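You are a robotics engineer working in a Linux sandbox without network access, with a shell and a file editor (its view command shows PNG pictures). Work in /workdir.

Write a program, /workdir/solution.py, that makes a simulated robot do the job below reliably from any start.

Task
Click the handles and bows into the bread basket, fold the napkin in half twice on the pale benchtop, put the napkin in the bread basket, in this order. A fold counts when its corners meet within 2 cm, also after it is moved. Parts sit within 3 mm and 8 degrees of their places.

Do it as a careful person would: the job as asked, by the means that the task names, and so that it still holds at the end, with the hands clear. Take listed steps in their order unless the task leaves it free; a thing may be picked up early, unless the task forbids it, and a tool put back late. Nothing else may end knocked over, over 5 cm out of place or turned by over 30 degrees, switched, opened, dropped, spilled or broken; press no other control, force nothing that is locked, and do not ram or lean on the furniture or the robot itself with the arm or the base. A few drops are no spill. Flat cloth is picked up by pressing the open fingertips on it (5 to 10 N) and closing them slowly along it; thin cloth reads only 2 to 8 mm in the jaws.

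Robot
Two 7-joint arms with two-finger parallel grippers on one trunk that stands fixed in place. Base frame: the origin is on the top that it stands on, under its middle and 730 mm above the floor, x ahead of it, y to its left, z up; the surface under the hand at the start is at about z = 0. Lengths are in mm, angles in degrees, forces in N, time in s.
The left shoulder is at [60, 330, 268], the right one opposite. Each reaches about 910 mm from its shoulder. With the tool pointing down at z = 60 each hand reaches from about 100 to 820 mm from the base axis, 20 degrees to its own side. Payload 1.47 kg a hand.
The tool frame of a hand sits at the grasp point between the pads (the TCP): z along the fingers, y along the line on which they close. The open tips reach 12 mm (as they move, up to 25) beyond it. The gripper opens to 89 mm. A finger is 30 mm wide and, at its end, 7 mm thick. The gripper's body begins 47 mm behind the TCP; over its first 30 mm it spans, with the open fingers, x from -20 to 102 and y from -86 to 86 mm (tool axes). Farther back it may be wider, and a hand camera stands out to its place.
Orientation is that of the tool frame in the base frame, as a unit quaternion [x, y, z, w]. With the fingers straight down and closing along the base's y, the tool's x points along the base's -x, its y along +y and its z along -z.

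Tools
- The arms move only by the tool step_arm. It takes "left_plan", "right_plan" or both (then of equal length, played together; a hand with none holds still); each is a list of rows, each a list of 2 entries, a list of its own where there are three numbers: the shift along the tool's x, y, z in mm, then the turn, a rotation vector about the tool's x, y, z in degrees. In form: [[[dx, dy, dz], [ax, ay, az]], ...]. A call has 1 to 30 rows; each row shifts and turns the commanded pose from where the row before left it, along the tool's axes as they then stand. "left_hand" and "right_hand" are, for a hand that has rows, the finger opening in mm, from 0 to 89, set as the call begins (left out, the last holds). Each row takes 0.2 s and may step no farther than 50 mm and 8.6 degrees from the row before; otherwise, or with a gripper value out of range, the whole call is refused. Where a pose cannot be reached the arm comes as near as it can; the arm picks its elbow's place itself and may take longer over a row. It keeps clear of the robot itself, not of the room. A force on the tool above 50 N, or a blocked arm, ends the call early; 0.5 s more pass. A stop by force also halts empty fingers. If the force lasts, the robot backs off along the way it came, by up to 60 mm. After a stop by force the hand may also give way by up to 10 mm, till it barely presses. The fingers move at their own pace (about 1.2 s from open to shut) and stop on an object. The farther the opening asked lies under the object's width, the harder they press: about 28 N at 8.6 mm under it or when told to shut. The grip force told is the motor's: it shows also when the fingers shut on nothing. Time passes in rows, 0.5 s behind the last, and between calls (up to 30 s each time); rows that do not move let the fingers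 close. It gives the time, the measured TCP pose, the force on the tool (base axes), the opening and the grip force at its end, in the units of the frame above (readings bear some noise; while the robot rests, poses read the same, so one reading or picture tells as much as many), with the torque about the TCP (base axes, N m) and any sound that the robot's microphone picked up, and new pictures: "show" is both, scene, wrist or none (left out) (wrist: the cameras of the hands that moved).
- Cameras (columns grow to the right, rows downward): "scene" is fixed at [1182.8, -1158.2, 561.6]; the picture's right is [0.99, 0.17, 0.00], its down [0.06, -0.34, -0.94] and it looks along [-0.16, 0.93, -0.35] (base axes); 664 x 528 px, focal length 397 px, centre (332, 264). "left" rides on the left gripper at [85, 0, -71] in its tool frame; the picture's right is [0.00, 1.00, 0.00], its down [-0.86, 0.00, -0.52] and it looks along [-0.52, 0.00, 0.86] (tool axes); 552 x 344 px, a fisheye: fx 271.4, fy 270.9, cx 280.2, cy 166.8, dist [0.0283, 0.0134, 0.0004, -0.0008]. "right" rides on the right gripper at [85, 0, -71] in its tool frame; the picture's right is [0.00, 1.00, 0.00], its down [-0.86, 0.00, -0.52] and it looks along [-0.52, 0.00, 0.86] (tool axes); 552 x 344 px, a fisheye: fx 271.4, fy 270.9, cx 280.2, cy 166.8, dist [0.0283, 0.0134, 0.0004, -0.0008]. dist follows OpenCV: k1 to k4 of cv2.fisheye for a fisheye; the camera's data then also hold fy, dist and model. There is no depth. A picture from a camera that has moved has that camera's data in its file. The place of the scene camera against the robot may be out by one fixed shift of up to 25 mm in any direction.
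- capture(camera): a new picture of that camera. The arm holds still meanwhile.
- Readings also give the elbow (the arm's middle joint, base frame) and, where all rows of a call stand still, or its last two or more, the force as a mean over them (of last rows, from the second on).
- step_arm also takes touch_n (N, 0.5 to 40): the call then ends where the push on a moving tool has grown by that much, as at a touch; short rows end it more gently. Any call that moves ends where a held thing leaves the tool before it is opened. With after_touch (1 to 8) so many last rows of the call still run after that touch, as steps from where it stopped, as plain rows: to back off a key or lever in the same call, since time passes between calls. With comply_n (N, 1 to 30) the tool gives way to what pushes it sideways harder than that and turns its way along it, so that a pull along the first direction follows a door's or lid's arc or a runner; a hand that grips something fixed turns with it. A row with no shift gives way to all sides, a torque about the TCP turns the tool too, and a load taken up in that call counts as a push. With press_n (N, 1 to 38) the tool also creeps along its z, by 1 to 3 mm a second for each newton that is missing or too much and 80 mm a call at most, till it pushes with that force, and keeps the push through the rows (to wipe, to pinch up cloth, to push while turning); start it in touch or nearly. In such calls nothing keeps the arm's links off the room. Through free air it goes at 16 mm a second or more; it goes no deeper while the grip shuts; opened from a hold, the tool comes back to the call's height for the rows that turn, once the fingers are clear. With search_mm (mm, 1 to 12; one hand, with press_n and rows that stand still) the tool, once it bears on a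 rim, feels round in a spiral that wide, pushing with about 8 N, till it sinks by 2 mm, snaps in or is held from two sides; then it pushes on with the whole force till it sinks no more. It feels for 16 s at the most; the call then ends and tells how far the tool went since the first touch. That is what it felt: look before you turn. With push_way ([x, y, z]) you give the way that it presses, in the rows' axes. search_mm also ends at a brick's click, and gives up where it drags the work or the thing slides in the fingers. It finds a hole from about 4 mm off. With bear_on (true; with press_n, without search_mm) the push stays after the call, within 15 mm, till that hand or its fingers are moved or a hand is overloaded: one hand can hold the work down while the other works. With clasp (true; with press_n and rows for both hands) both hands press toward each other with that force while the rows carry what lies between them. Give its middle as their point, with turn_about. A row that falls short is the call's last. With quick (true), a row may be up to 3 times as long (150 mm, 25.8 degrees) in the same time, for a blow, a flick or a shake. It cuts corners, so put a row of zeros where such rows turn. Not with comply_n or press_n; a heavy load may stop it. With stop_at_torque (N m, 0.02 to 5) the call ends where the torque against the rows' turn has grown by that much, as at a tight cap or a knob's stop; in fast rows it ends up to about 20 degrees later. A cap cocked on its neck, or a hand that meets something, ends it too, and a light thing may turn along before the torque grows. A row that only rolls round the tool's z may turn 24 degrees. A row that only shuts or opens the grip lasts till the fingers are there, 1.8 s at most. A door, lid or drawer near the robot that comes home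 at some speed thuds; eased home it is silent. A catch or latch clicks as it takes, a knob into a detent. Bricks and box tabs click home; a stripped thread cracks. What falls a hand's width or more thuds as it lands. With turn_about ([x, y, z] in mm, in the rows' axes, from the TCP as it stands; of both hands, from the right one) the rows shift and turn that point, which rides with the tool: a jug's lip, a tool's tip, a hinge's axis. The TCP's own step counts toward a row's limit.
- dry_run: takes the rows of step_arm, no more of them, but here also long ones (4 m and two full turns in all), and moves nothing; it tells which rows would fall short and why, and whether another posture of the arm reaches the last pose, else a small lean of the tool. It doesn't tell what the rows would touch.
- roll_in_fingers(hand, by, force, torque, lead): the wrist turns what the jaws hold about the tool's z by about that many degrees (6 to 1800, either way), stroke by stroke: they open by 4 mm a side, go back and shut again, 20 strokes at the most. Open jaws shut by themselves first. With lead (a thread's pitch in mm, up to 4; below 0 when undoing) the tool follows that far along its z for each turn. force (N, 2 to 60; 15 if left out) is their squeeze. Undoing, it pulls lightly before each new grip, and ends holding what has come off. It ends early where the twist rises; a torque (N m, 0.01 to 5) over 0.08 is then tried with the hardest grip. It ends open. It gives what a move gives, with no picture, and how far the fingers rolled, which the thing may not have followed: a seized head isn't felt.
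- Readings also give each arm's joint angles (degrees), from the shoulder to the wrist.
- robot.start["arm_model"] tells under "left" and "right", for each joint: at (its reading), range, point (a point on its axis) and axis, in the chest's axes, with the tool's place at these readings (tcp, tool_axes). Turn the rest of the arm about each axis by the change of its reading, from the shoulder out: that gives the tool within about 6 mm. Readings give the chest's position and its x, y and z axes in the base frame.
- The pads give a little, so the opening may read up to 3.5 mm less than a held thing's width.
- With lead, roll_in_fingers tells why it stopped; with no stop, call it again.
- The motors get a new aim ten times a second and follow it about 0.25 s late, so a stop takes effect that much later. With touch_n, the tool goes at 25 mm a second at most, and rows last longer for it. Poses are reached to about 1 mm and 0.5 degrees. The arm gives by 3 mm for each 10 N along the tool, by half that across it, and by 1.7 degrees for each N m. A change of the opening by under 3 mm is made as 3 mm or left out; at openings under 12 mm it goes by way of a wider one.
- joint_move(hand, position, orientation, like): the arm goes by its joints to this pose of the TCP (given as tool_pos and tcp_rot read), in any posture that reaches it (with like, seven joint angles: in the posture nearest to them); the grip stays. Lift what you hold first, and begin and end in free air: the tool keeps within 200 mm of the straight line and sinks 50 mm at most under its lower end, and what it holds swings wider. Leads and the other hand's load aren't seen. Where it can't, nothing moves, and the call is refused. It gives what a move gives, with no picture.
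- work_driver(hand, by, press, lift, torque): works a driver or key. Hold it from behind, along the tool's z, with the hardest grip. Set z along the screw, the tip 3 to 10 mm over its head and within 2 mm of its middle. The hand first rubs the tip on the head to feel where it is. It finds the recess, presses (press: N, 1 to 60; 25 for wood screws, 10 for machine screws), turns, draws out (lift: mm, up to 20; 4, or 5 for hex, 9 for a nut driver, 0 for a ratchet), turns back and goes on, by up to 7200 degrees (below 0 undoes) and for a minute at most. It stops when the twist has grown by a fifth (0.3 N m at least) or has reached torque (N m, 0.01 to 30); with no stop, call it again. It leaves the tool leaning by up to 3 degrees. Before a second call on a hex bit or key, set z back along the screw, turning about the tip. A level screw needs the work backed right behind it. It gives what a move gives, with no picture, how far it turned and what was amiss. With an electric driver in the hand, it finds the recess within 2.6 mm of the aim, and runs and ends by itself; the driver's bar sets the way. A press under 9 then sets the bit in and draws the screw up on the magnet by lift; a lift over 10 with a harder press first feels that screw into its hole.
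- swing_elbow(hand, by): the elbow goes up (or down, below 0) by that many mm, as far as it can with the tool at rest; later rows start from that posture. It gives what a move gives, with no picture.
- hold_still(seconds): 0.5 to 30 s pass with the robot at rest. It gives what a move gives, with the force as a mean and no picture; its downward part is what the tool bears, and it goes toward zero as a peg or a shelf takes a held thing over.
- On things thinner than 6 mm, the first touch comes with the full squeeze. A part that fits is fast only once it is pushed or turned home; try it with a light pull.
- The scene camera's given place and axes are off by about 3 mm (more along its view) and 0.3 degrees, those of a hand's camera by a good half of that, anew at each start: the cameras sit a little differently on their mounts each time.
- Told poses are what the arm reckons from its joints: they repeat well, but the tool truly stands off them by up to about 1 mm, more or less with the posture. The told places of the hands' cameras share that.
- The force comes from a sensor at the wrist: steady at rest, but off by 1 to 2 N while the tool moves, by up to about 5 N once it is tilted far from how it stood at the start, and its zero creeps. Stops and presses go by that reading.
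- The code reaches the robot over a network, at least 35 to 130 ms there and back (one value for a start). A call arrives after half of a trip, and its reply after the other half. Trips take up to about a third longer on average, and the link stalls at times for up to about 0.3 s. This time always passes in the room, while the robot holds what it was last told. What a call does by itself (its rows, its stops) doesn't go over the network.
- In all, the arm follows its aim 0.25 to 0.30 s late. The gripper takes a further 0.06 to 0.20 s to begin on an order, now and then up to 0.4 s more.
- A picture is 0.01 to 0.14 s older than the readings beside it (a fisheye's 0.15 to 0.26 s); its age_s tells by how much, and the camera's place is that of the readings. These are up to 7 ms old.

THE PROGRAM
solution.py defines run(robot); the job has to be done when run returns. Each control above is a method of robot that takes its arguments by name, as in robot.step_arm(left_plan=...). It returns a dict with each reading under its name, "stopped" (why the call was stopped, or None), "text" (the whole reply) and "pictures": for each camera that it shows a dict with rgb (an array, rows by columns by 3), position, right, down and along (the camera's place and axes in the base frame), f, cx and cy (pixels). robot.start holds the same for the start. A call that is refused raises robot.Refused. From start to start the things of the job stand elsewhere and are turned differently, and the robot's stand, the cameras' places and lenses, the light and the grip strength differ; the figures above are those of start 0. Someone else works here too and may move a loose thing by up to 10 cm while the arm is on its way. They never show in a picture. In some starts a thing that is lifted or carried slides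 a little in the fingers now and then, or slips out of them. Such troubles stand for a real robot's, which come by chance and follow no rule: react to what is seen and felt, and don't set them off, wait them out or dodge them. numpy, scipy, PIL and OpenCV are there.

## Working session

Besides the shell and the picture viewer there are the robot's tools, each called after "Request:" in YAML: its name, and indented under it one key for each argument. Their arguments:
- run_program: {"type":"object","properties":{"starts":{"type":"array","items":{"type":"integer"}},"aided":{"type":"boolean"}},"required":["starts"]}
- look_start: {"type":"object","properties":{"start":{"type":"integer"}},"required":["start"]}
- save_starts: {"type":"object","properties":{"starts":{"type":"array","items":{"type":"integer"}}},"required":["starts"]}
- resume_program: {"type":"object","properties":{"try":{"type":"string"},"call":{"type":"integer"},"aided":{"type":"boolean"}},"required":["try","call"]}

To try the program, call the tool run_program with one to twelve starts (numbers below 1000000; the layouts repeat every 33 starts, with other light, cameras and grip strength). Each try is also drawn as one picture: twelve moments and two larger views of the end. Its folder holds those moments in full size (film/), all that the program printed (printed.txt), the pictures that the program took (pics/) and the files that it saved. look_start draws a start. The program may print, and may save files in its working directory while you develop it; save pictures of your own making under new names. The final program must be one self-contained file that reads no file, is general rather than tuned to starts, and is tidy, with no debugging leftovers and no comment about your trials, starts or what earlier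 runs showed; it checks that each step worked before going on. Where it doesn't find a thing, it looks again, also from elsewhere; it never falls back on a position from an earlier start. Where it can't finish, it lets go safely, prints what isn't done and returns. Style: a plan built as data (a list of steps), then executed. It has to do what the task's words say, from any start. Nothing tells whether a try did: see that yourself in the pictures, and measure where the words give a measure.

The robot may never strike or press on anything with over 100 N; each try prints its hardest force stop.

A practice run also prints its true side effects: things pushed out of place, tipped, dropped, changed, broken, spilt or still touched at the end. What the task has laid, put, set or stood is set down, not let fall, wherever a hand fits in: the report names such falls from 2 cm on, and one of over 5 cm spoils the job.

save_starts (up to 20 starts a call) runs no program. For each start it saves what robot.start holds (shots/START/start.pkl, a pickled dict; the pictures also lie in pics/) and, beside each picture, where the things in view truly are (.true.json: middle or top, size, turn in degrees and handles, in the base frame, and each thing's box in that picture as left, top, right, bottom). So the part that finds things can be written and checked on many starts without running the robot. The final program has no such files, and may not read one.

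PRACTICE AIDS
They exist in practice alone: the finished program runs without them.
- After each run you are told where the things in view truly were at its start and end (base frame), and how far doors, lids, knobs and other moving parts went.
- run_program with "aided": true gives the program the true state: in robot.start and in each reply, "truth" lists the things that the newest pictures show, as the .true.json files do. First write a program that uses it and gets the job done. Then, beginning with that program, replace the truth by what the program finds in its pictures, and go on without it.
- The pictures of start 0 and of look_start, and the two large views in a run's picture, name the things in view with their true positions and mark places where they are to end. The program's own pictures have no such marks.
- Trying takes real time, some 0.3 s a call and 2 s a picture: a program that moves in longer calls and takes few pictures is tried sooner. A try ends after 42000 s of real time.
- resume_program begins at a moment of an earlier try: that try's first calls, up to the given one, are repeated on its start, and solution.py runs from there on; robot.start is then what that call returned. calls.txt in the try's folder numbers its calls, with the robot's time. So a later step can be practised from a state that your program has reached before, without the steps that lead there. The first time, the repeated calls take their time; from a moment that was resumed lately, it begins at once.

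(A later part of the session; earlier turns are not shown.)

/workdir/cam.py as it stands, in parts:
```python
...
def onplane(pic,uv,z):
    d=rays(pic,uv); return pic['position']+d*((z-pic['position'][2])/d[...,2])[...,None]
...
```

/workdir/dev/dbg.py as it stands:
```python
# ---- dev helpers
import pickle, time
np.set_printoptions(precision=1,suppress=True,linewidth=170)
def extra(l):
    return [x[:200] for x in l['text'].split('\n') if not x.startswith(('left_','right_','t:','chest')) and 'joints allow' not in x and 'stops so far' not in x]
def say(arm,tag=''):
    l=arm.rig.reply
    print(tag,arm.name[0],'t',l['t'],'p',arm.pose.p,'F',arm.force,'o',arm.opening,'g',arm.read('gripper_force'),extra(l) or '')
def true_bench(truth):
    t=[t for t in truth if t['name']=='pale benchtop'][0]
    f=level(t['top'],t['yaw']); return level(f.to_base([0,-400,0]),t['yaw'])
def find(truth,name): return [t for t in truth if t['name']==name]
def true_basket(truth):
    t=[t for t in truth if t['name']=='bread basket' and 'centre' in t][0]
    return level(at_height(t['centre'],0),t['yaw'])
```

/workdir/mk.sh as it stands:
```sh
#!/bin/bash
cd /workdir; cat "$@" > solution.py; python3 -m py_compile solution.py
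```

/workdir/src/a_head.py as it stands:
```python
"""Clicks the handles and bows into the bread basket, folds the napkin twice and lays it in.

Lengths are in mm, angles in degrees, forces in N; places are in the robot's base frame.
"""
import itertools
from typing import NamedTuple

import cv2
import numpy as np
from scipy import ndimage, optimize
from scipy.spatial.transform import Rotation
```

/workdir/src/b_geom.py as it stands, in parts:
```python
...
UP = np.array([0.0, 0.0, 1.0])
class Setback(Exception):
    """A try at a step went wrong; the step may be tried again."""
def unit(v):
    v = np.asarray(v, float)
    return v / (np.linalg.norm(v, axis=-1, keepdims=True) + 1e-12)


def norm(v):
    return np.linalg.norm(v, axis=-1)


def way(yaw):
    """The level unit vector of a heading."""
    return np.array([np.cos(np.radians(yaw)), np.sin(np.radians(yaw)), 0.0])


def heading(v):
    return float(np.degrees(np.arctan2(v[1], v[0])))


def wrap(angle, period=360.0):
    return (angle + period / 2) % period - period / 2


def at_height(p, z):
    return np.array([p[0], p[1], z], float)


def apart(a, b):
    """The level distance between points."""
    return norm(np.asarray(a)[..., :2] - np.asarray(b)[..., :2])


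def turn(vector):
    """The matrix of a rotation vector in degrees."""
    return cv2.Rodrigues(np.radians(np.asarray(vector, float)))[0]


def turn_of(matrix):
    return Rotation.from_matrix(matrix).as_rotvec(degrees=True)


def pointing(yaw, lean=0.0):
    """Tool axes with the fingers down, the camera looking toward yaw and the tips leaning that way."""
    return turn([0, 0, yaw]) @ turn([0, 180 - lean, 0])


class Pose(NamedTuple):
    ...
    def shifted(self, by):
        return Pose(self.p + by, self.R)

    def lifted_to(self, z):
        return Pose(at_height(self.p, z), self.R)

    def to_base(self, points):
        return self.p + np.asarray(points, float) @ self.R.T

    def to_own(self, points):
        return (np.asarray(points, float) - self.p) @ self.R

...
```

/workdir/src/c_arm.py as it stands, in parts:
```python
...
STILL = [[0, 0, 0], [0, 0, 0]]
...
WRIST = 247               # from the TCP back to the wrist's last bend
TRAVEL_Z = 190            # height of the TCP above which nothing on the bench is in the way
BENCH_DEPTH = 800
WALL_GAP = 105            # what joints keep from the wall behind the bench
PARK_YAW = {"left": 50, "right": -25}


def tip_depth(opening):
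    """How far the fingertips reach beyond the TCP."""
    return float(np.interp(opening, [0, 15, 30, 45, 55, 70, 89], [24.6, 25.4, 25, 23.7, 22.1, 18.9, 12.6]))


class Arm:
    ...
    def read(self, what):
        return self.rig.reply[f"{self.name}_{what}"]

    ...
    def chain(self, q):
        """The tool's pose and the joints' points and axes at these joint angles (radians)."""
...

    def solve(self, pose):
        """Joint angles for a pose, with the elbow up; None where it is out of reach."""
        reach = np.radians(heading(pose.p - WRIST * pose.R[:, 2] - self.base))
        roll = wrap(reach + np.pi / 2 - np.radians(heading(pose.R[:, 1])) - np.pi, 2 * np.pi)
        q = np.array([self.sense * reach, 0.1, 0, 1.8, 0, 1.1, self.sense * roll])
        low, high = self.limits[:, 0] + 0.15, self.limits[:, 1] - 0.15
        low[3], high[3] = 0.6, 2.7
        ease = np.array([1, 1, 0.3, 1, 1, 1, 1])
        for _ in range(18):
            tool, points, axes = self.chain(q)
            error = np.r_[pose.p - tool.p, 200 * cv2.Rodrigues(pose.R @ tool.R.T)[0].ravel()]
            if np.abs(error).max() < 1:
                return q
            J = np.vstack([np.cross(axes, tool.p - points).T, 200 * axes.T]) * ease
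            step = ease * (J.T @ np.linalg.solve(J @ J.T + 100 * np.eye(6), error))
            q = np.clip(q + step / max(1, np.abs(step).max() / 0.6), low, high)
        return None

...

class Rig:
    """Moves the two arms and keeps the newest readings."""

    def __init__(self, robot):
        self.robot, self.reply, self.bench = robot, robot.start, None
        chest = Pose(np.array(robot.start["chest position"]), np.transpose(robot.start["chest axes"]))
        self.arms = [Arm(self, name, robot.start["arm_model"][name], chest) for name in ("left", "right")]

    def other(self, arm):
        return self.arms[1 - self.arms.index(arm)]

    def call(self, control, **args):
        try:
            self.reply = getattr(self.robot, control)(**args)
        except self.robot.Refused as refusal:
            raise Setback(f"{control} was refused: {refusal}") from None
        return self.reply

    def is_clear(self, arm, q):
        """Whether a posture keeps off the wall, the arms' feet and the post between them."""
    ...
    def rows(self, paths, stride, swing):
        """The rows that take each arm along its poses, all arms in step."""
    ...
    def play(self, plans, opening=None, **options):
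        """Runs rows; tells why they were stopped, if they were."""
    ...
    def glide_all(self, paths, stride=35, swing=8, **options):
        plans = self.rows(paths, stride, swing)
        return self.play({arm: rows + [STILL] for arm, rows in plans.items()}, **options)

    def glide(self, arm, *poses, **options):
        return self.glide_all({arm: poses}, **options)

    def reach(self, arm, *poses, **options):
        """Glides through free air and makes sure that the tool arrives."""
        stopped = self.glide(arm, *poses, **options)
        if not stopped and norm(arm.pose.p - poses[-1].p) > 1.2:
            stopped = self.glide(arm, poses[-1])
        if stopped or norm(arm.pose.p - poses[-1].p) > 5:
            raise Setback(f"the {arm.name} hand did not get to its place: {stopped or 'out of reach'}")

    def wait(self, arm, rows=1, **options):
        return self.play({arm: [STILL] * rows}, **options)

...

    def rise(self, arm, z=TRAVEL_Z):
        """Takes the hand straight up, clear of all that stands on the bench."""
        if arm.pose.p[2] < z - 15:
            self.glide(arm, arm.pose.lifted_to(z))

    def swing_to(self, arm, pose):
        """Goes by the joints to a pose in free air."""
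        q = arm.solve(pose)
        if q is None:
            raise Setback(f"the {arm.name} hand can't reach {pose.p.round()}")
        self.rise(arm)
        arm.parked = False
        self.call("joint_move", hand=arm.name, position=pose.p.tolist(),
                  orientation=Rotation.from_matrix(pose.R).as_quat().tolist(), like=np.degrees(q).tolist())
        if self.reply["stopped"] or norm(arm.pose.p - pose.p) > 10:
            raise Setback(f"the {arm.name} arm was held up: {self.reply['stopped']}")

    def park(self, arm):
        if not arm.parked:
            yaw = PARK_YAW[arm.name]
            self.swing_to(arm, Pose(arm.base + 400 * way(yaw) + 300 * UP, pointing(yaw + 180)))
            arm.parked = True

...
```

```bash
cd /workdir
python3 - <<'E'
import pickle,numpy as np
from cam import *
d=pickle.load(open('shots/0/start.pkl','rb')); p=d['pictures']['scene']
a=np.radians(135);u=np.array([np.cos(a),np.sin(a)]);v=np.array([-u[1],u[0]])
for uv in [(300,252),(200,262),(352,283),(373,322),(556,432)]:
    P=onplane(p,np.array(uv),-730); print(uv,P.round(),((P[:2]-[276,-247])@u).round(),((P[:2]-[276,-247])@v).round())
E
cat > dev/m2.py <<'E'
def run(robot):
    rig=Rig(robot); T=robot.start['truth']; rig.bench=true_bench(T)
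    L,R=rig.arms
    rig.park(L); rig.park(R)
    B=Pose(rig.bench.to_base([310,215,0]),rig.bench.R); by=heading(B.R[:,0])
    log=open('dry.txt','w')
    for arm in (R,L):
      o=rig.other(arm); rig.park(arm)
      if apart(o.base,B.p)<450:
        y=heading(o.base-B.p); 
        rel=wrap(y-by); rel=np.clip(rel,-160,-15) if rel<0 else (-15 if rel<90 else -165)
        y=by+rel
        try: rig.swing_to(o,Pose(o.base+480*way(y)+300*UP,pointing(y+180))); print('park',o.name,wrap(y),o.read('joint angles'))
        except Setback as e: print(e)
      else: rig.park(o)
      if apart(arm.base,B.p)>800: continue
      y=heading(B.p-arm.base); r=np.clip(apart(B.p,arm.base)-100,330,450)
      try: rig.swing_to(arm,Pose(arm.base+r*way(y)+200*UP,pointing(y+180)))
      except Setback as e: print(e)
      for name,loc in [('b',[-70,117.5,64]),('b',[0,117.5,64]),('b',[70,117.5,64]),('h',[-117.5,0,104]),('h',[117.5,0,104])]:
        out=[]
        for y in (90,270):
          for lean in (0,12,24,-15,-30):
            P=Pose(B.to_base(loc),pointing(by+y,lean))
            t=robot.dry_run(**{arm.name+'_plan':rig.rows({arm:[P.lifted_to(200),P]},4000,360)[arm]})['text']
            log.write(f'{arm.name} {loc} {y} {lean} {t}\n')
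            out.append('Y' if 'fall short' not in t else 'y' if 'another posture of the arm reaches' in t else '.')
          out.append(' ')
        print(arm.name[0],name,loc[:2],'r',int(apart(B.to_base(loc),arm.base)),''.join(out))
E
./mk.sh src/a_head.py src/b_geom.py src/c_arm.py dev/dbg.py dev/m2.py
```

```text
(300, 252) [ 217. 2592. -730.] 2049.0 -1966.0
(200, 262) [-650. 2141. -730.] 2344.0 -1034.0
(352, 283) [ 840. 1874. -730.] 1101.0 -1898.0
(373, 322) [1060. 1229. -730.] 490.0 -1598.0
(556, 432) [1920.  363. -730.] -731.0 -1594.0
```

Request:
run_program:
  starts: [0,4,14,17,18,20]
  aided: true

```text
start 0: the program ran to its end; ended at 26 s after 107 calls; force stops 0; side effects: none; picture: runs/016_start0/film.png
truly, at the start (base frame, mm): rope handle middle [727.0, -399.0, 44.0], turned 127.0 degrees; rope handle middle [697.0, -359.0, 44.0], turned 127.0 degrees; twine bow middle [600.0, -175.0, 10.0], turned -1.0 degrees; twine bow middle [540.0, -291.0, 14.0], turned -55.0 degrees; twine bow middle [633.0, -356.0, 19.0], turned -54.0 degrees; napkin middle [361.0, -149.0, 13.0], its own corners [[512.0, -134.0, 2.0], [431.0, -145.0, 1.0], [192.0, -148.0, 1.0], [344.0, -217.0, 1.0]], 29% lying open; pale benchtop top [276.0, -247.0, 0.0], turned 135.0 degrees; bread basket top [187.0, 103.0, 5.0], turned 135.0 degrees; handle board middle [661.0, -311.0, 11.0], turned 127.0 degrees; wound flower pot middle [283.0, -657.0, 38.0], turned 135.0 degrees; bread basket middle [187.0, 103.0, 23.0], turned 135.0 degrees
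truly, at the end (base frame, mm): rope handle middle [727.0, -399.0, 44.0], turned 127.0 degrees; rope handle middle [697.0, -359.0, 44.0], turned 127.0 degrees; twine bow middle [600.0, -175.0, 10.0], turned -1.0 degrees; twine bow middle [540.0, -291.0, 14.0], turned -55.0 degrees; twine bow middle [633.0, -356.0, 19.0], turned -54.0 degrees; napkin middle [361.0, -149.0, 13.0], its own corners [[512.0, -134.0, 2.0], [431.0, -145.0, 1.0], [192.0, -148.0, 1.0], [344.0, -217.0, 1.0]], 29% lying open; pale benchtop top [276.0, -247.0, 0.0], turned 135.0 degrees; bread basket top [187.0, 103.0, 5.0], turned 135.0 degrees; bread basket middle [187.0, 103.0, 23.0], turned 135.0 degrees; wound flower pot middle [283.0, -657.0, 38.0], turned 135.0 degrees; lantern foot middle [389.0, -764.0, 83.0], turned 135.0 degrees; handle board middle [661.0, -311.0, 11.0], turned 127.0 degrees
park left 119.35707256349008 [-115.1, 0.2, -4.4, 104.8, 0.1, 75.0, -0.1]
r b [-70, 117.5] r 314 YYYYY YYYYY 
r b [0, 117.5] r 352 YYYYY YYYYY 
r b [70, 117.5] r 399 YYY.. ...YY 
r h [-117.5, 0] r 408 YYYYY YYYYY 
r h [117.5, 0] r 517 Yy.YY YYYy. 
l b [-70, 117.5] r 371 YYYYY YYYYY 
l b [0, 117.5] r 313 YYYYY YYYYY 
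l b [70, 117.5] r 260 YYY.. ...YY 
l h [-117.5, 0] r 375 YYYYY YYYYY 
l h [117.5, 0] r 150 Yy.YY YYYy.

start 4: the program ran to its end; ended at 26 s after 107 calls; force stops 0; side effects: none; picture: runs/016_start4/film.png
truly, at the start (base frame, mm): rope handle middle [410.0, -567.0, 44.0], turned 91.0 degrees; rope handle middle [409.0, -517.0, 44.0], turned 91.0 degrees; twine bow middle [339.0, -362.0, 17.0], turned -45.0 degrees; twine bow middle [473.0, -417.0, 19.0], turned -103.0 degrees; twine bow middle [445.0, -322.0, 19.0], turned -47.0 degrees; napkin middle [241.0, -151.0, 15.0], its own corners [[370.0, -219.0, 1.0], [311.0, -204.0, 1.0], [131.0, -47.0, 1.0], [212.0, -187.0, 7.0]], 24% lying open; pale benchtop top [170.0, -120.0, 0.0], turned 90.0 degrees; bread basket top [355.0, 190.0, 5.0], turned 90.0 degrees; handle board middle [408.0, -457.0, 11.0], turned 91.0 degrees; bread basket middle [355.0, 190.0, 23.0], turned 90.0 degrees
truly, at the end (base frame, mm): rope handle middle [410.0, -567.0, 44.0], turned 91.0 degrees; rope handle middle [409.0, -517.0, 44.0], turned 91.0 degrees; twine bow middle [339.0, -362.0, 17.0], turned -45.0 degrees; twine bow middle [473.0, -417.0, 19.0], turned -103.0 degrees; twine bow middle [445.0, -322.0, 19.0], turned -47.0 degrees; napkin middle [241.0, -151.0, 15.0], its own corners [[370.0, -219.0, 1.0], [311.0, -204.0, 1.0], [131.0, -47.0, 1.0], [212.0, -187.0, 7.0]], 24% lying open; pale benchtop top [170.0, -120.0, 0.0], turned 90.0 degrees; bread basket top [355.0, 190.0, 5.0], turned 90.0 degrees; bread basket middle [355.0, 190.0, 23.0], turned 90.0 degrees; handle board middle [408.0, -457.0, 11.0], turned 91.0 degrees
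park left 75.0 [-67.8, 0.0, -7.1, 105.2, 0.1, 74.7, -0.1]
r b [-70, 117.5] r 483 YYYYY YYYYY 
r b [0, 117.5] r 549 YYYYY YYYYY 
r b [70, 117.5] r 616 yYY.. y..yY 
r h [-117.5, 0] r 499 YYYYY YYYYY 
r h [117.5, 0] r 702 y..Y. YYY.. 
l b [-70, 117.5] r 274 YYYYY YYYYY 
l b [0, 117.5] r 226 YYYY. YYyYY 
l b [70, 117.5] r 190 YYYy. Yy.YY 
l h [-117.5, 0] r 391 YYYYY YYYYY 
l h [117.5, 0] r 295 YYYYY YYYYY

start 14: the program ran to its end; ended at 32 s after 107 calls; force stops 0; side effects: none; picture: runs/016_start14/film.png
truly, at the start (base frame, mm): rope handle middle [344.0, -665.0, 44.0], turned 103.0 degrees; rope handle middle [332.0, -616.0, 44.0], turned 103.0 degrees; twine bow middle [238.0, -565.0, 14.0], turned -91.0 degrees; twine bow middle [249.0, -427.0, 10.0], turned -38.0 degrees; twine bow middle [326.0, -433.0, 19.0], turned 169.0 degrees; napkin middle [72.0, -180.0, 13.0], its own corners [[213.0, -233.0, 9.0], [148.0, -230.0, 1.0], [-28.0, -67.0, 1.0], [51.0, -247.0, 1.0]], 30% lying open; pale benchtop top [70.0, -220.0, 0.0], turned 90.0 degrees; bread basket top [255.0, 90.0, 5.0], turned 90.0 degrees; bread basket middle [255.0, 90.0, 23.0], turned 90.0 degrees; lantern foot middle [-215.0, -665.0, 83.0], turned 90.0 degrees; handle board middle [319.0, -558.0, 11.0], turned 103.0 degrees
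truly, at the end (base frame, mm): rope handle middle [344.0, -665.0, 44.0], turned 103.0 degrees; rope handle middle [332.0, -616.0, 44.0], turned 103.0 degrees; twine bow middle [238.0, -565.0, 14.0], turned -91.0 degrees; twine bow middle [249.0, -427.0, 10.0], turned -38.0 degrees; twine bow middle [326.0, -433.0, 19.0], turned 169.0 degrees; napkin middle [72.0, -180.0, 13.0], its own corners [[213.0, -233.0, 9.0], [148.0, -230.0, 1.0], [-28.0, -67.0, 1.0], [51.0, -247.0, 1.0]], 30% lying open; pale benchtop top [70.0, -220.0, 0.0], turned 90.0 degrees; bread basket top [255.0, 90.0, 5.0], turned 90.0 degrees; bread basket middle [255.0, 90.0, 23.0], turned 90.0 degrees; handle board middle [319.0, -558.0, 11.0], turned 103.0 degrees
park left 75.0 [-69.1, 0.3, -5.7, 104.7, -0.1, 75.1, 0.0]
r b [-70, 117.5] r 358 YYYYY YY.YY 
r b [0, 117.5] r 426 YYYYY YYYYY 
r b [70, 117.5] r 495 YYYYY YYYYY 
r h [-117.5, 0] r 359 YYYYY YYYYY 
r h [117.5, 0] r 571 YYYY. YYyYY 
l b [-70, 117.5] r 319 YYYYY YY.YY 
l b [0, 117.5] r 252 YYYYY YYYYY 
l b [70, 117.5] r 186 YYYY. YYYYY 
l h [-117.5, 0] r 407 YYYYY YYYYY 
l h [117.5, 0] r 230 YYYYy YYyYY

start 17: the program ran to its end; ended at 19 s after 55 calls; force stops 0; side effects: none; picture: runs/016_start17/film.png
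truly, at the start (base frame, mm): rope handle middle [399.0, -200.0, 44.0], turned 99.0 degrees; rope handle middle [392.0, -151.0, 44.0], turned 99.0 degrees; twine bow middle [305.0, 10.0, 19.0], turned 176.0 degrees; twine bow middle [409.0, -37.0, 25.0], turned 99.0 degrees; twine bow middle [418.0, 35.0, 19.0], turned 180.0 degrees; napkin middle [253.0, 190.0, 14.0], its own corners [[396.0, 155.0, 1.0], [322.0, 159.0, 1.0], [102.0, 259.0, 1.0], [259.0, 126.0, 1.0]], 31% lying open; pale benchtop top [120.0, 230.0, 0.0], turned 90.0 degrees; bread basket top [305.0, 540.0, 5.0], turned 90.0 degrees; bread basket middle [305.0, 540.0, 23.0], turned 90.0 degrees; handle board middle [382.0, -92.0, 11.0], turned 99.0 degrees
truly, at the end (base frame, mm): rope handle middle [399.0, -200.0, 44.0], turned 99.0 degrees; rope handle middle [392.0, -151.0, 44.0], turned 99.0 degrees; twine bow middle [305.0, 10.0, 19.0], turned 176.0 degrees; twine bow middle [409.0, -37.0, 25.0], turned 99.0 degrees; twine bow middle [418.0, 35.0, 19.0], turned 180.0 degrees; napkin middle [253.0, 190.0, 14.0], its own corners [[396.0, 155.0, 1.0], [322.0, 159.0, 1.0], [102.0, 259.0, 1.0], [259.0, 126.0, 1.0]], 31% lying open; pale benchtop top [120.0, 230.0, 0.0], turned 90.0 degrees; bread basket top [305.0, 540.0, 5.0], turned 90.0 degrees; bread basket middle [305.0, 540.0, 23.0], turned 90.0 degrees
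park left -75.0 [59.2, 0.0, 15.8, 105.1, 0.1, 74.8, -0.1]
l b [-70, 117.5] r 189 YYYyy YyyYY 
l b [0, 117.5] r 245 YYYYY YYYYY 
l b [70, 117.5] r 307 YYYYY YYYYY 
l h [-117.5, 0] r 261 YYYYy YYyYY 
l h [117.5, 0] r 409 YYYYY YYYYY

start 18: the program ran to its end; ended at 26 s after 107 calls; force stops 0; side effects: none; picture: runs/016_start18/film.png
truly, at the start (base frame, mm): rope handle middle [329.0, -607.0, 44.0], turned 88.0 degrees; rope handle middle [331.0, -557.0, 44.0], turned 88.0 degrees; twine bow middle [326.0, -526.0, 19.0], turned 7.0 degrees; twine bow middle [378.0, -370.0, 19.0], turned 17.0 degrees; twine bow middle [310.0, -363.0, 19.0], turned 42.0 degrees; napkin middle [131.0, -168.0, 16.0], its own corners [[252.0, -235.0, 1.0], [198.0, -221.0, 1.0], [-18.0, -93.0, 1.0], [117.0, -208.0, 9.0]], 26% lying open; pale benchtop top [120.0, -170.0, 0.0], turned 90.0 degrees; bread basket top [305.0, 140.0, 5.0], turned 90.0 degrees; handle board middle [333.0, -497.0, 11.0], turned 88.0 degrees; bread basket middle [305.0, 140.0, 23.0], turned 90.0 degrees
truly, at the end (base frame, mm): rope handle middle [329.0, -607.0, 44.0], turned 88.0 degrees; rope handle middle [331.0, -557.0, 44.0], turned 88.0 degrees; twine bow middle [326.0, -526.0, 19.0], turned 7.0 degrees; twine bow middle [378.0, -370.0, 19.0], turned 17.0 degrees; twine bow middle [310.0, -363.0, 19.0], turned 42.0 degrees; napkin middle [131.0, -168.0, 16.0], its own corners [[252.0, -235.0, 1.0], [198.0, -221.0, 1.0], [-18.0, -93.0, 1.0], [117.0, -208.0, 9.0]], 26% lying open; pale benchtop top [120.0, -170.0, 0.0], turned 90.0 degrees; bread basket top [305.0, 140.0, 5.0], turned 90.0 degrees; bread basket middle [305.0, 140.0, 23.0], turned 90.0 degrees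; handle board middle [333.0, -497.0, 11.0], turned 88.0 degrees
park left 75.0 [-67.2, 0.1, -7.6, 104.9, -0.1, 75.2, 0.2]
r b [-70, 117.5] r 419 YYYYY YYYYY 
r b [0, 117.5] r 487 YYYYY YYYYY 
r b [70, 117.5] r 554 yYYyy yyyYY 
r h [-117.5, 0] r 429 YYYYY YYYYY 
r h [117.5, 0] r 636 YYYY. Yy.YY 
l b [-70, 117.5] r 289 YYYYY YYYYY 
l b [0, 117.5] r 228 YYYYY YYYYY 
l b [70, 117.5] r 175 YYYy. YyyYY 
l h [-117.5, 0] r 393 YYYYY YYYYY 
l h [117.5, 0] r 255 YYYYy YYYYY

start 20: the program ran to its end; ended at 29 s after 107 calls; force stops 0; side effects: none; picture: runs/016_start20/film.png
truly, at the start (base frame, mm): rope handle middle [370.0, -499.0, 44.0], turned 86.0 degrees; rope handle middle [374.0, -449.0, 44.0], turned 86.0 degrees; twine bow middle [415.0, -258.0, 16.0], turned -160.0 degrees; twine bow middle [417.0, -341.0, 25.0], turned 86.0 degrees; twine bow middle [346.0, -246.0, 10.0], turned -64.0 degrees; napkin middle [241.0, -78.0, 14.0], its own corners [[370.0, -173.0, 1.0], [303.0, -131.0, 1.0], [110.0, 34.0, 1.0], [184.0, -138.0, 1.0]], 29% lying open; pale benchtop top [120.0, -70.0, 0.0], turned 90.0 degrees; bread basket top [305.0, 240.0, 5.0], turned 90.0 degrees; bread basket middle [305.0, 240.0, 23.0], turned 90.0 degrees; handle board middle [378.0, -389.0, 11.0], turned 86.0 degrees
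truly, at the end (base frame, mm): rope handle middle [370.0, -499.0, 44.0], turned 86.0 degrees; rope handle middle [374.0, -449.0, 44.0], turned 86.0 degrees; twine bow middle [415.0, -258.0, 16.0], turned -160.0 degrees; twine bow middle [417.0, -341.0, 25.0], turned 86.0 degrees; twine bow middle [346.0, -246.0, 10.0], turned -64.0 degrees; napkin middle [241.0, -78.0, 14.0], its own corners [[370.0, -173.0, 1.0], [303.0, -131.0, 1.0], [110.0, 34.0, 1.0], [184.0, -138.0, 1.0]], 29% lying open; bread basket top [305.0, 240.0, 5.0], turned 90.0 degrees; bread basket middle [305.0, 240.0, 23.0], turned 90.0 degrees; handle board middle [378.0, -389.0, 11.0], turned 86.0 degrees
park left 75.0 [-68.1, 0.1, -7.1, 104.9, 0.1, 74.9, -0.3]
r b [-70, 117.5] r 516 YYYYy YYyYY 
r b [0, 117.5] r 584 .yY.. ...yy 
r b [70, 117.5] r 652 ..y.. ....y 
r h [-117.5, 0] r 514 YYYYY YYYYY 
r h [117.5, 0] r 730 ..... .y... 
l b [-70, 117.5] r 204 YYYY. YYyYY 
l b [0, 117.5] r 156 yYYy. yy.YY 
l b [70, 117.5] r 129 .YY.. ....Y 
l h [-117.5, 0] r 321 YYYYY YYYYY 
l h [117.5, 0] r 246 YYYYy YYyYY
```

```bash
cd /workdir && cut -c1-420 runs/016_start20/dry.txt | grep -v "every row" | awk 'NR%7==1' | head -9; grep "every row" runs/016_start17/dry.txt | head -2; cat runs/016_start*/dry.txt | grep -o "row [0-9]: [^;]*;" | sort | uniq -c | sort -rn | head
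```

```text
right [-70, 117.5, 64] 90 -30 right hand would fall short: row 1 (row 1: the arm would meet the other arm; short by 5.0 mm and 4.0 degrees; another posture of the arm reaches the last pose)
right [0, 117.5, 64] 270 12 right hand would fall short: row 1, 2 (row 1: the arm would meet the other arm; short by 93.0 mm and 64.0 degrees; no clear posture reaches the last pose from here; it does with the tool turned by [10.0, 11.0, 2.0] degrees about the base axes)
right [70, 117.5, 64] 90 -15 right hand would fall short: row 1, 2 (row 1: the arm would meet the other arm; short by 130.0 mm and 38.0 degrees; no clear posture reaches the last pose from here; it does with the tool turned by [0.0, 30.0, 0.0] degrees about the base axes)
right [117.5, 0, 104] 90 0 right hand would fall short: row 1, 2 (row 1: the arm is stretched; short by 31.0 mm and 7.0 degrees; no clear posture reaches the last pose from here; it does with the tool turned by [15.0, 0.0, 0.0] degrees about the base axes)
right [117.5, 0, 104] 270 24 right hand would fall short: row 1, 2 (row 1: the arm would meet the other arm; short by 155.0 mm and 62.0 degrees; no clear posture reaches the last pose from here; it does with the tool turned by [10.0, 11.0, 4.0] degrees about the base axes)
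left [0, 117.5, 64] 90 -30 left hand would fall short: row 1, 2 (row 1: the arm would meet the robot's body; short by 17.0 mm and 3.0 degrees; no clear posture reaches the last pose from here; it does with the tool turned by [13.0, 0.0, 7.0] degrees about the base axes)
left [70, 117.5, 64] 270 0 left hand would fall short: row 1, 2 (row 1: the arm would meet the robot's body; short by 22.0 mm and 17.0 degrees; no clear posture reaches the last pose from here; it does with the tool turned by [0.0, 30.0, 0.0] degrees about the base axes)
left [-70, 117.5, 64] 90 0 every row is in reach
left [-70, 117.5, 64] 90 12 every row is in reach
     45 row 1: the arm would meet the other arm;
     25 row 2: joint 2, 4 at its end (1 is at the shoulder);
     15 row 1: the arm would meet the robot's body;
     11 row 2: the arm would meet the robot's body;
     11 row 1: the arm is stretched;
      3 row 2: the arm would meet the other arm;
      1 row 2: joint 4 at its end (1 is at the shoulder);
      1 row 1: joint 2, 4 at its end (1 is at the shoulder);
```

```bash
cd /workdir && python3 - <<'E'
import re
s=open('src/c_arm.py').read()
old=s[s.index("    def solve(self, pose):"):s.index("class Rig:")]
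new='''    def solve(self, pose, q):
        """The joint angles that lead from q to a pose; None where it is out of reach that way."""
        low, high = self.limits[:, 0] + 0.1, self.limits[:, 1] - 0.1
        low[3] = 0.6
        for _ in range(20):
            tool, points, axes = self.chain(q)
            error = np.r_[pose.p - tool.p, 200 * cv2.Rodrigues(pose.R @ tool.R.T)[0].ravel()]
            if np.abs(error).max() < 1:
                return q
            ease = np.array([1, 1, 0.3, 1, 1, 1, 1])
            for _ in range(2):
                J = np.vstack([np.cross(axes, tool.p - points).T, 200 * axes.T]) * ease
                step = ease * (J.T @ np.linalg.solve(J @ J.T + 100 * np.eye(6), error))
                ease = ease * ~((q <= low) & (step < 0) | (q >= high) & (step > 0))
            q = np.clip(q + step / max(1, np.abs(step).max() / 0.6), low, high)
        return None

    def seeds(self, pose):
        """Rough postures for a pose, elbow up: the wrist as usual and, close by, turned over."""
        wrist = pose.p - WRIST * pose.R[:, 2] - self.base
        roll = heading(wrist) - heading(pose.R[:, 1]) - 90
        yield np.radians([self.sense * heading(wrist), 5, 0, 105, 0, 65, self.sense * wrap(roll)])
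        for side in (1, -1) if norm(wrist[:2]) < 300 else ():
            yield np.radians([self.sense * heading(wrist), -20, 0, 150, 160 * side, -50,
                              self.sense * wrap(roll + 180) + 15 * side])

    def posture(self, *poses):
        """The strain of going through these poses in the easiest posture, and its first joint angles."""
        best = np.inf, None
        for q in self.seeds(poses[0]):
            path = []
            for pose in poses:
                q = self.solve(pose, q)
                if q is None or not self.rig.is_clear(self, q):
                    break
                path.append(q)
            else:
                d = np.abs(np.degrees(path))
                strain = (((d[:, 3] - 100) / 52) ** 4 + (d[:, 2] / 50) ** 2 + (d[:, 4] / 100) ** 2
                          + (np.maximum(0, 35 - d[:, 5]) / 15) ** 2 + (d[:, 6] / 135) ** 4).max()
                if strain < best[0]:
                    best = strain, path[0]
        return best

    def strain(self, *poses):
        return self.posture(*poses)[0]


'''
s=s.replace(old,new)
open('src/c_arm.py','w').write(s)
E
./mk.sh src/a_head.py src/b_geom.py src/c_arm.py dev/dbg.py && cat > /tmp/t.py <<'E'
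import pickle,time,json,numpy as np,sys
sys.path.insert(0,'/workdir')
from solution import *
for s in (0,4,14,17,18,20):
    class R: start=pickle.load(open(f'shots/{s}/start.pkl','rb'))
    rig=Rig(R); T=sum([json.load(open(f'shots/{s}/pics/000_{c}.true.json'))['things'] for c in('scene','left','right')],[]); rig.bench=true_bench(T)
    B=Pose(rig.bench.to_base([310,215,0]),rig.bench.R); by=heading(B.R[:,0]); print('start',s)
    for arm in rig.arms:
      for name,loc in [('b',[-70,117.5,64]),('b',[0,117.5,64]),('b',[70,117.5,64]),('h',[-117.5,0,104]),('h',[117.5,0,104])]:
        r=int(apart(B.to_base(loc),arm.base))
        if r>320 or (arm.name=='left' and s not in (17,20)): continue
        out=[]
        for y in (90,270):
          for lean in (0,14):
            P=Pose(B.to_base(loc),pointing(by+y,lean))
            st,q=arm.posture(P,P.lifted_to(190))
            out.append(f'{y}/{lean}: {st:.1f} {"" if q is None else np.degrees(q).round().astype(int).tolist()}')
        print(arm.name[0],name,loc[:2],r,*out)
E
python3 /tmp/t.py
```

```text
start 0
r b [-70, 117.5] 314 90/0: inf  90/14: 0.8 [69, -2, 0, 149, 8, 47, 18] 270/0: inf  270/14: 3.4 [84, 5, 1, 141, 158, -24, 59]
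start 4
start 14
start 17
l b [-70, 117.5] 189 90/0: 5.4 [-93, -8, 40, 155, -169, -31, 118] 90/14: 4.2 [-39, -32, 0, 174, -12, 49, -31] 270/0: 4.9 [-3, -8, -40, 155, 169, -31, -33] 270/14: 5.1 [-73, -12, -3, 164, -151, -28, -102]
l b [0, 117.5] 245 90/0: 3.9 [-59, -27, 0, 173, 0, 33, -59] 90/14: 2.6 [-52, -19, 0, 166, -16, 43, -39] 270/0: 4.6 [-59, -27, 0, 173, 0, 33, 121] 270/14: 3.7 [-79, 0, -1, 151, -151, -30, -105]
l b [70, 117.5] 307 90/0: 2.1 [-66, -12, 0, 161, 0, 31, -66] 90/14: 1.3 [-59, -7, 0, 155, -18, 41, -44] 270/0: 2.5 [-66, -12, 0, 161, 0, 31, 114] 270/14: 2.8 [-69, -14, -1, 164, 29, 28, 85]
l h [-117.5, 0] 261 90/0: 2.8 [-21, -31, 0, 168, 0, 43, -21] 90/14: 1.4 [-18, -18, 0, 156, -5, 56, -14] 270/0: 4.8 [-21, -31, 0, 168, 0, 43, 159] 270/14: 3.7 [-31, -11, 0, 150, -165, -30, -43]
start 18
start 20
l b [-70, 117.5] 204 90/0: 5.7 [111, -7, -55, 152, 169, -32, -115] 90/14: 3.7 [43, -28, 0, 172, 13, 47, 33] 270/0: 5.2 [-9, -7, 56, 152, -169, -32, 37] 270/14: 4.6 [76, -8, 2, 160, 151, -28, 104]
l b [0, 117.5] 156 90/0: 6.0 [64, -14, -24, 162, 169, -31, -130] 90/14: 8.0 [122, -16, -89, 153, 167, -40, -135] 270/0: inf  270/14: inf 
l b [70, 117.5] 129 90/0: inf  90/14: 8.6 [89, -10, -78, 157, 169, -40, -158] 270/0: inf  270/14: inf 
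l h [117.5, 0] 246 90/0: 3.3 [-6, -35, 0, 170, 0, 45, -6] 90/14: 1.6 [-5, -21, 0, 158, -2, 57, -4] 270/0: 5.2 [67, -7, -68, 142, 169, -40, 7] 270/14: 4.2 [-19, -15, 6, 153, -169, -28, -22]
```

```bash
cd /workdir && python3 - <<'E'
s=open('src/c_arm.py').read()
s=s.replace('''WALL_GAP = 105            # what joints keep from the wall behind the bench
PARK_YAW = {"left": 50, "right": -25}
''','''WALL_GAP = 90             # what joints keep from the wall behind the bench
PARK_YAW = {"left": -15, "right": 200}      # from the bench's length
''')
old=s[s.index("    def swing_to(self"):]
new='''    def swing_to(self, arm, pose, *onward):
        """Goes by the joints to a pose in free air, in a posture that suits the onward poses too."""
        q = arm.posture(pose, *onward)[1]
        if q is None:
            raise Setback(f"the {arm.name} hand can't reach {pose.p.round()}")
        self.rise(arm)
        arm.parked = False
        self.call("joint_move", hand=arm.name, position=pose.p.tolist(),
                  orientation=Rotation.from_matrix(pose.R).as_quat().tolist(), like=np.degrees(q).tolist())
        if self.reply["stopped"] or norm(arm.pose.p - pose.p) > 10:
            raise Setback(f"the {arm.name} arm was held up: {self.reply['stopped']}")

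    def park(self, arm):
        """Swings the arm out along the bench, away from the work."""
        if not arm.parked:
            yaw = heading(self.bench.R[:, 0]) + PARK_YAW[arm.name]
            self.swing_to(arm, Pose(arm.base + 470 * way(yaw) + 300 * UP, pointing(yaw + 180)))
            arm.parked = True

    def travel(self, arm, *poses, alone=True):
        """Brings the hand over the first of some poses, at a height where it touches nothing."""
        if alone:
            self.park(self.other(arm))
        self.swing_to(arm, arm.above(*poses), *poses)


'''
s=s.replace(old,new)
s=s.replace('''    def strain(self, *poses):
        return self.posture(*poses)[0]
''','''    def strain(self, *poses):
        return self.posture(*poses)[0]

    def above(self, *poses):
        """The pose in free air from which the hand comes down to these poses."""
        first = poses[0]
        over = first.lifted_to(max(first.p[2], TRAVEL_Z))
        return over if np.isfinite(self.strain(over, *poses)) else first.lifted_to(max(first.p[2], LOW_TRAVEL_Z))

    def easiest(self, p, yaw):
        """The pose at a place with the tips leant outward or inward as far as eases the arm."""
        across = np.cross(unit(at_height(p, 0) - self.base), UP)
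        poses = {lean: Pose(p, turn(lean * across) @ pointing(yaw)) for lean in (0, 14, 28, 42, -14, -28)}
        return poses[min(poses, key=lambda lean: self.strain(poses[lean]) + (lean / 25) ** 2)]
''')
s=s.replace("TRAVEL_Z = 190            # height of the TCP above which nothing on the bench is in the way\n","TRAVEL_Z = 190            # height of the TCP above which nothing on the bench is in the way\nLOW_TRAVEL_Z = 150        # the same where the arm can't get that high\n")
s=s.replace('''        if arm.pose.p[2] < z - 15:
            self.glide(arm, arm.pose.lifted_to(z))
''','''        if arm.pose.p[2] < LOW_TRAVEL_Z - 5:
            self.glide(arm, arm.above(arm.pose))
''').replace("def rise(self, arm, z=TRAVEL_Z):","def rise(self, arm):")
open('src/c_arm.py','w').write(s)
E
cat >> dev/dbg.py <<'E'
def nap(rig,cam='scene',tag='',quiet=False):
    for c in [cam,'scene','right','left']:
        T=rig.robot.capture(camera=c)['truth']; t=find(T,'napkin')
        if t: break
    t=t[0]; c=np.array(t['own_corners'])
    if not quiet: print('  NAP',tag,rig.bench.to_own(c).round().astype(int).tolist(),'open',t['lies_open'],'top',t['top_z'],'sides',norm(c-np.roll(c,-1,0)).round().astype(int).tolist())
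    return c
def lookdown(rig,target,h=430,arms=None,alone=True):
    best=None
    for arm in arms or rig.arms:
        for y in range(0,360,30):
            R=pointing(y,-31); c=np.array([target[0],target[1],h])+way(y)*h*0.25
            P=Pose(c-R@[85,0,-71],R); s=arm.strain(P)
            if best is None or s<best[0]: best=(s,arm,P)
    rig.travel(best[1],best[2],alone=alone); return best[1]
E
cat > dev/cl.py <<'E'
def pinch(rig,arm,p,R,w=32,f=7,top=60,alone=False):
    P=Pose(at_height(p,tip_depth(w)),R)
    if apart(arm.pose.p,p)>80 or norm(turn_of(arm.pose.R.T@R))>40: rig.travel(arm,P,alone=alone)
    rig.reach(arm,P.shifted(UP*(top+8)),opening=w)
    rig.glide(arm,P.shifted(-4*UP),stride=5,touch_n=4)
    z=arm.pose.p[2]
    rig.wait(arm,2,opening=0,press_n=f)
    o=arm.opening
    rig.glide(arm,arm.pose.lifted_to(45),stride=10)
    print('  pinch',arm.name[0],'t',rig.reply['t'],'z',round(z,1),'o',o,'->',arm.opening,'g',arm.read('gripper_force'),extra(rig.reply) or '')
def best_yaw(arm,pts,yaws,offs):
    return min(yaws,key=lambda y:max(arm.strain(arm.easiest(p,y+o)) for p,o in zip(pts,offs)))
def both(rig,yaws,u0,half,v,z):
    return {arm:arm.easiest(rig.bench.to_base([u0+s*half,v,z]),yaws[arm]) for arm,s in zip(rig.arms,(1,-1))}
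def path2(rig,ws,**kw):
    st=rig.glide_all({a:[w[a] for w in ws] for a in rig.arms},**kw)
    if st or extra(rig.reply): print('  path2',extra(rig.reply))
def release(rig,arms,w=45):
    rig.play({a:[STILL]*3 for a in arms},opening=w)
    rig.glide_all({a:[a.pose.shifted(60*UP)] for a in arms},stride=15)
E
cat > dev/c1.py <<'E'
def run(robot):
    rig=Rig(robot); T=robot.start['truth']; rig.bench=true_bench(T); L,R=rig.arms; by=heading(rig.bench.R[:,0])
    rig.park(L); rig.park(R)
    c=nap(rig)
    ex=unit(at_height(c[0]-c[2],0)); ey=np.cross(UP,ex)
    b={3:unit(-0.7*ex+0.7*ey),0:unit(-0.95*ex+0.3*ey)}
    # which hand takes c0: the other one takes c3
    H={R:3,L:0}
    if apart(c[0],L.base)>690: H={R:0,L:3}
    lay={R:by-45,L:by-135}   # bisector when laid
    yaw={}; d={}
    for arm in (R,L):
        k=H[arm]; s=1 if arm is L else -1
        pts=[at_height(c[k]+30*b[k],25),rig.bench.to_base([s*130,30,330]),rig.bench.to_base([s*130,290,35])]
        d[arm]=best_yaw(arm,pts,range(0,360,45),[heading(b[k]),lay[arm],lay[arm]])
        yaw[arm]=lay[arm]+d[arm]
    print('hands',{a.name:(H[a],d[a]) for a in H})
    first=R if H[R]==3 else L; second=rig.other(first)
    pinch(rig,first,c[3]+30*b[3],pointing(heading(b[3])+d[first]),alone=True)
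    s=1 if first is L else -1
    tgt=c[0]+235*unit(unit(at_height(c[3]-c[0],0))+s*rig.bench.R[:,0])
    rig.glide(first,first.pose.lifted_to(100),first.easiest(at_height(tgt,100),yaw[first]),stride=25)
    c2=nap(rig,tag='pulled')
    pinch(rig,second,c2[0]+30*b[0],pointing(heading(b[0])+d[second]))
    path2(rig,[{a:a.pose.lifted_to(200) for a in rig.arms},both(rig,yaw,0,120,150,330)],stride=30)
    path2(rig,[both(rig,yaw,0,128,25,330)],stride=25); nap(rig,tag='hung')
    path2(rig,[both(rig,yaw,0,128,25,290),both(rig,yaw,0,128,170,150),both(rig,yaw,0,128,280,60),both(rig,yaw,0,128,300,32)],stride=20); nap(rig,tag='laid')
    release(rig,rig.arms)
    arm=lookdown(rig,rig.bench.to_base([0,170,0])); nap(rig,arm.name,'end')
E
./mk.sh src/a_head.py src/b_geom.py src/c_arm.py dev/dbg.py dev/cl.py dev/c1.py
```

```text
(no output)
```

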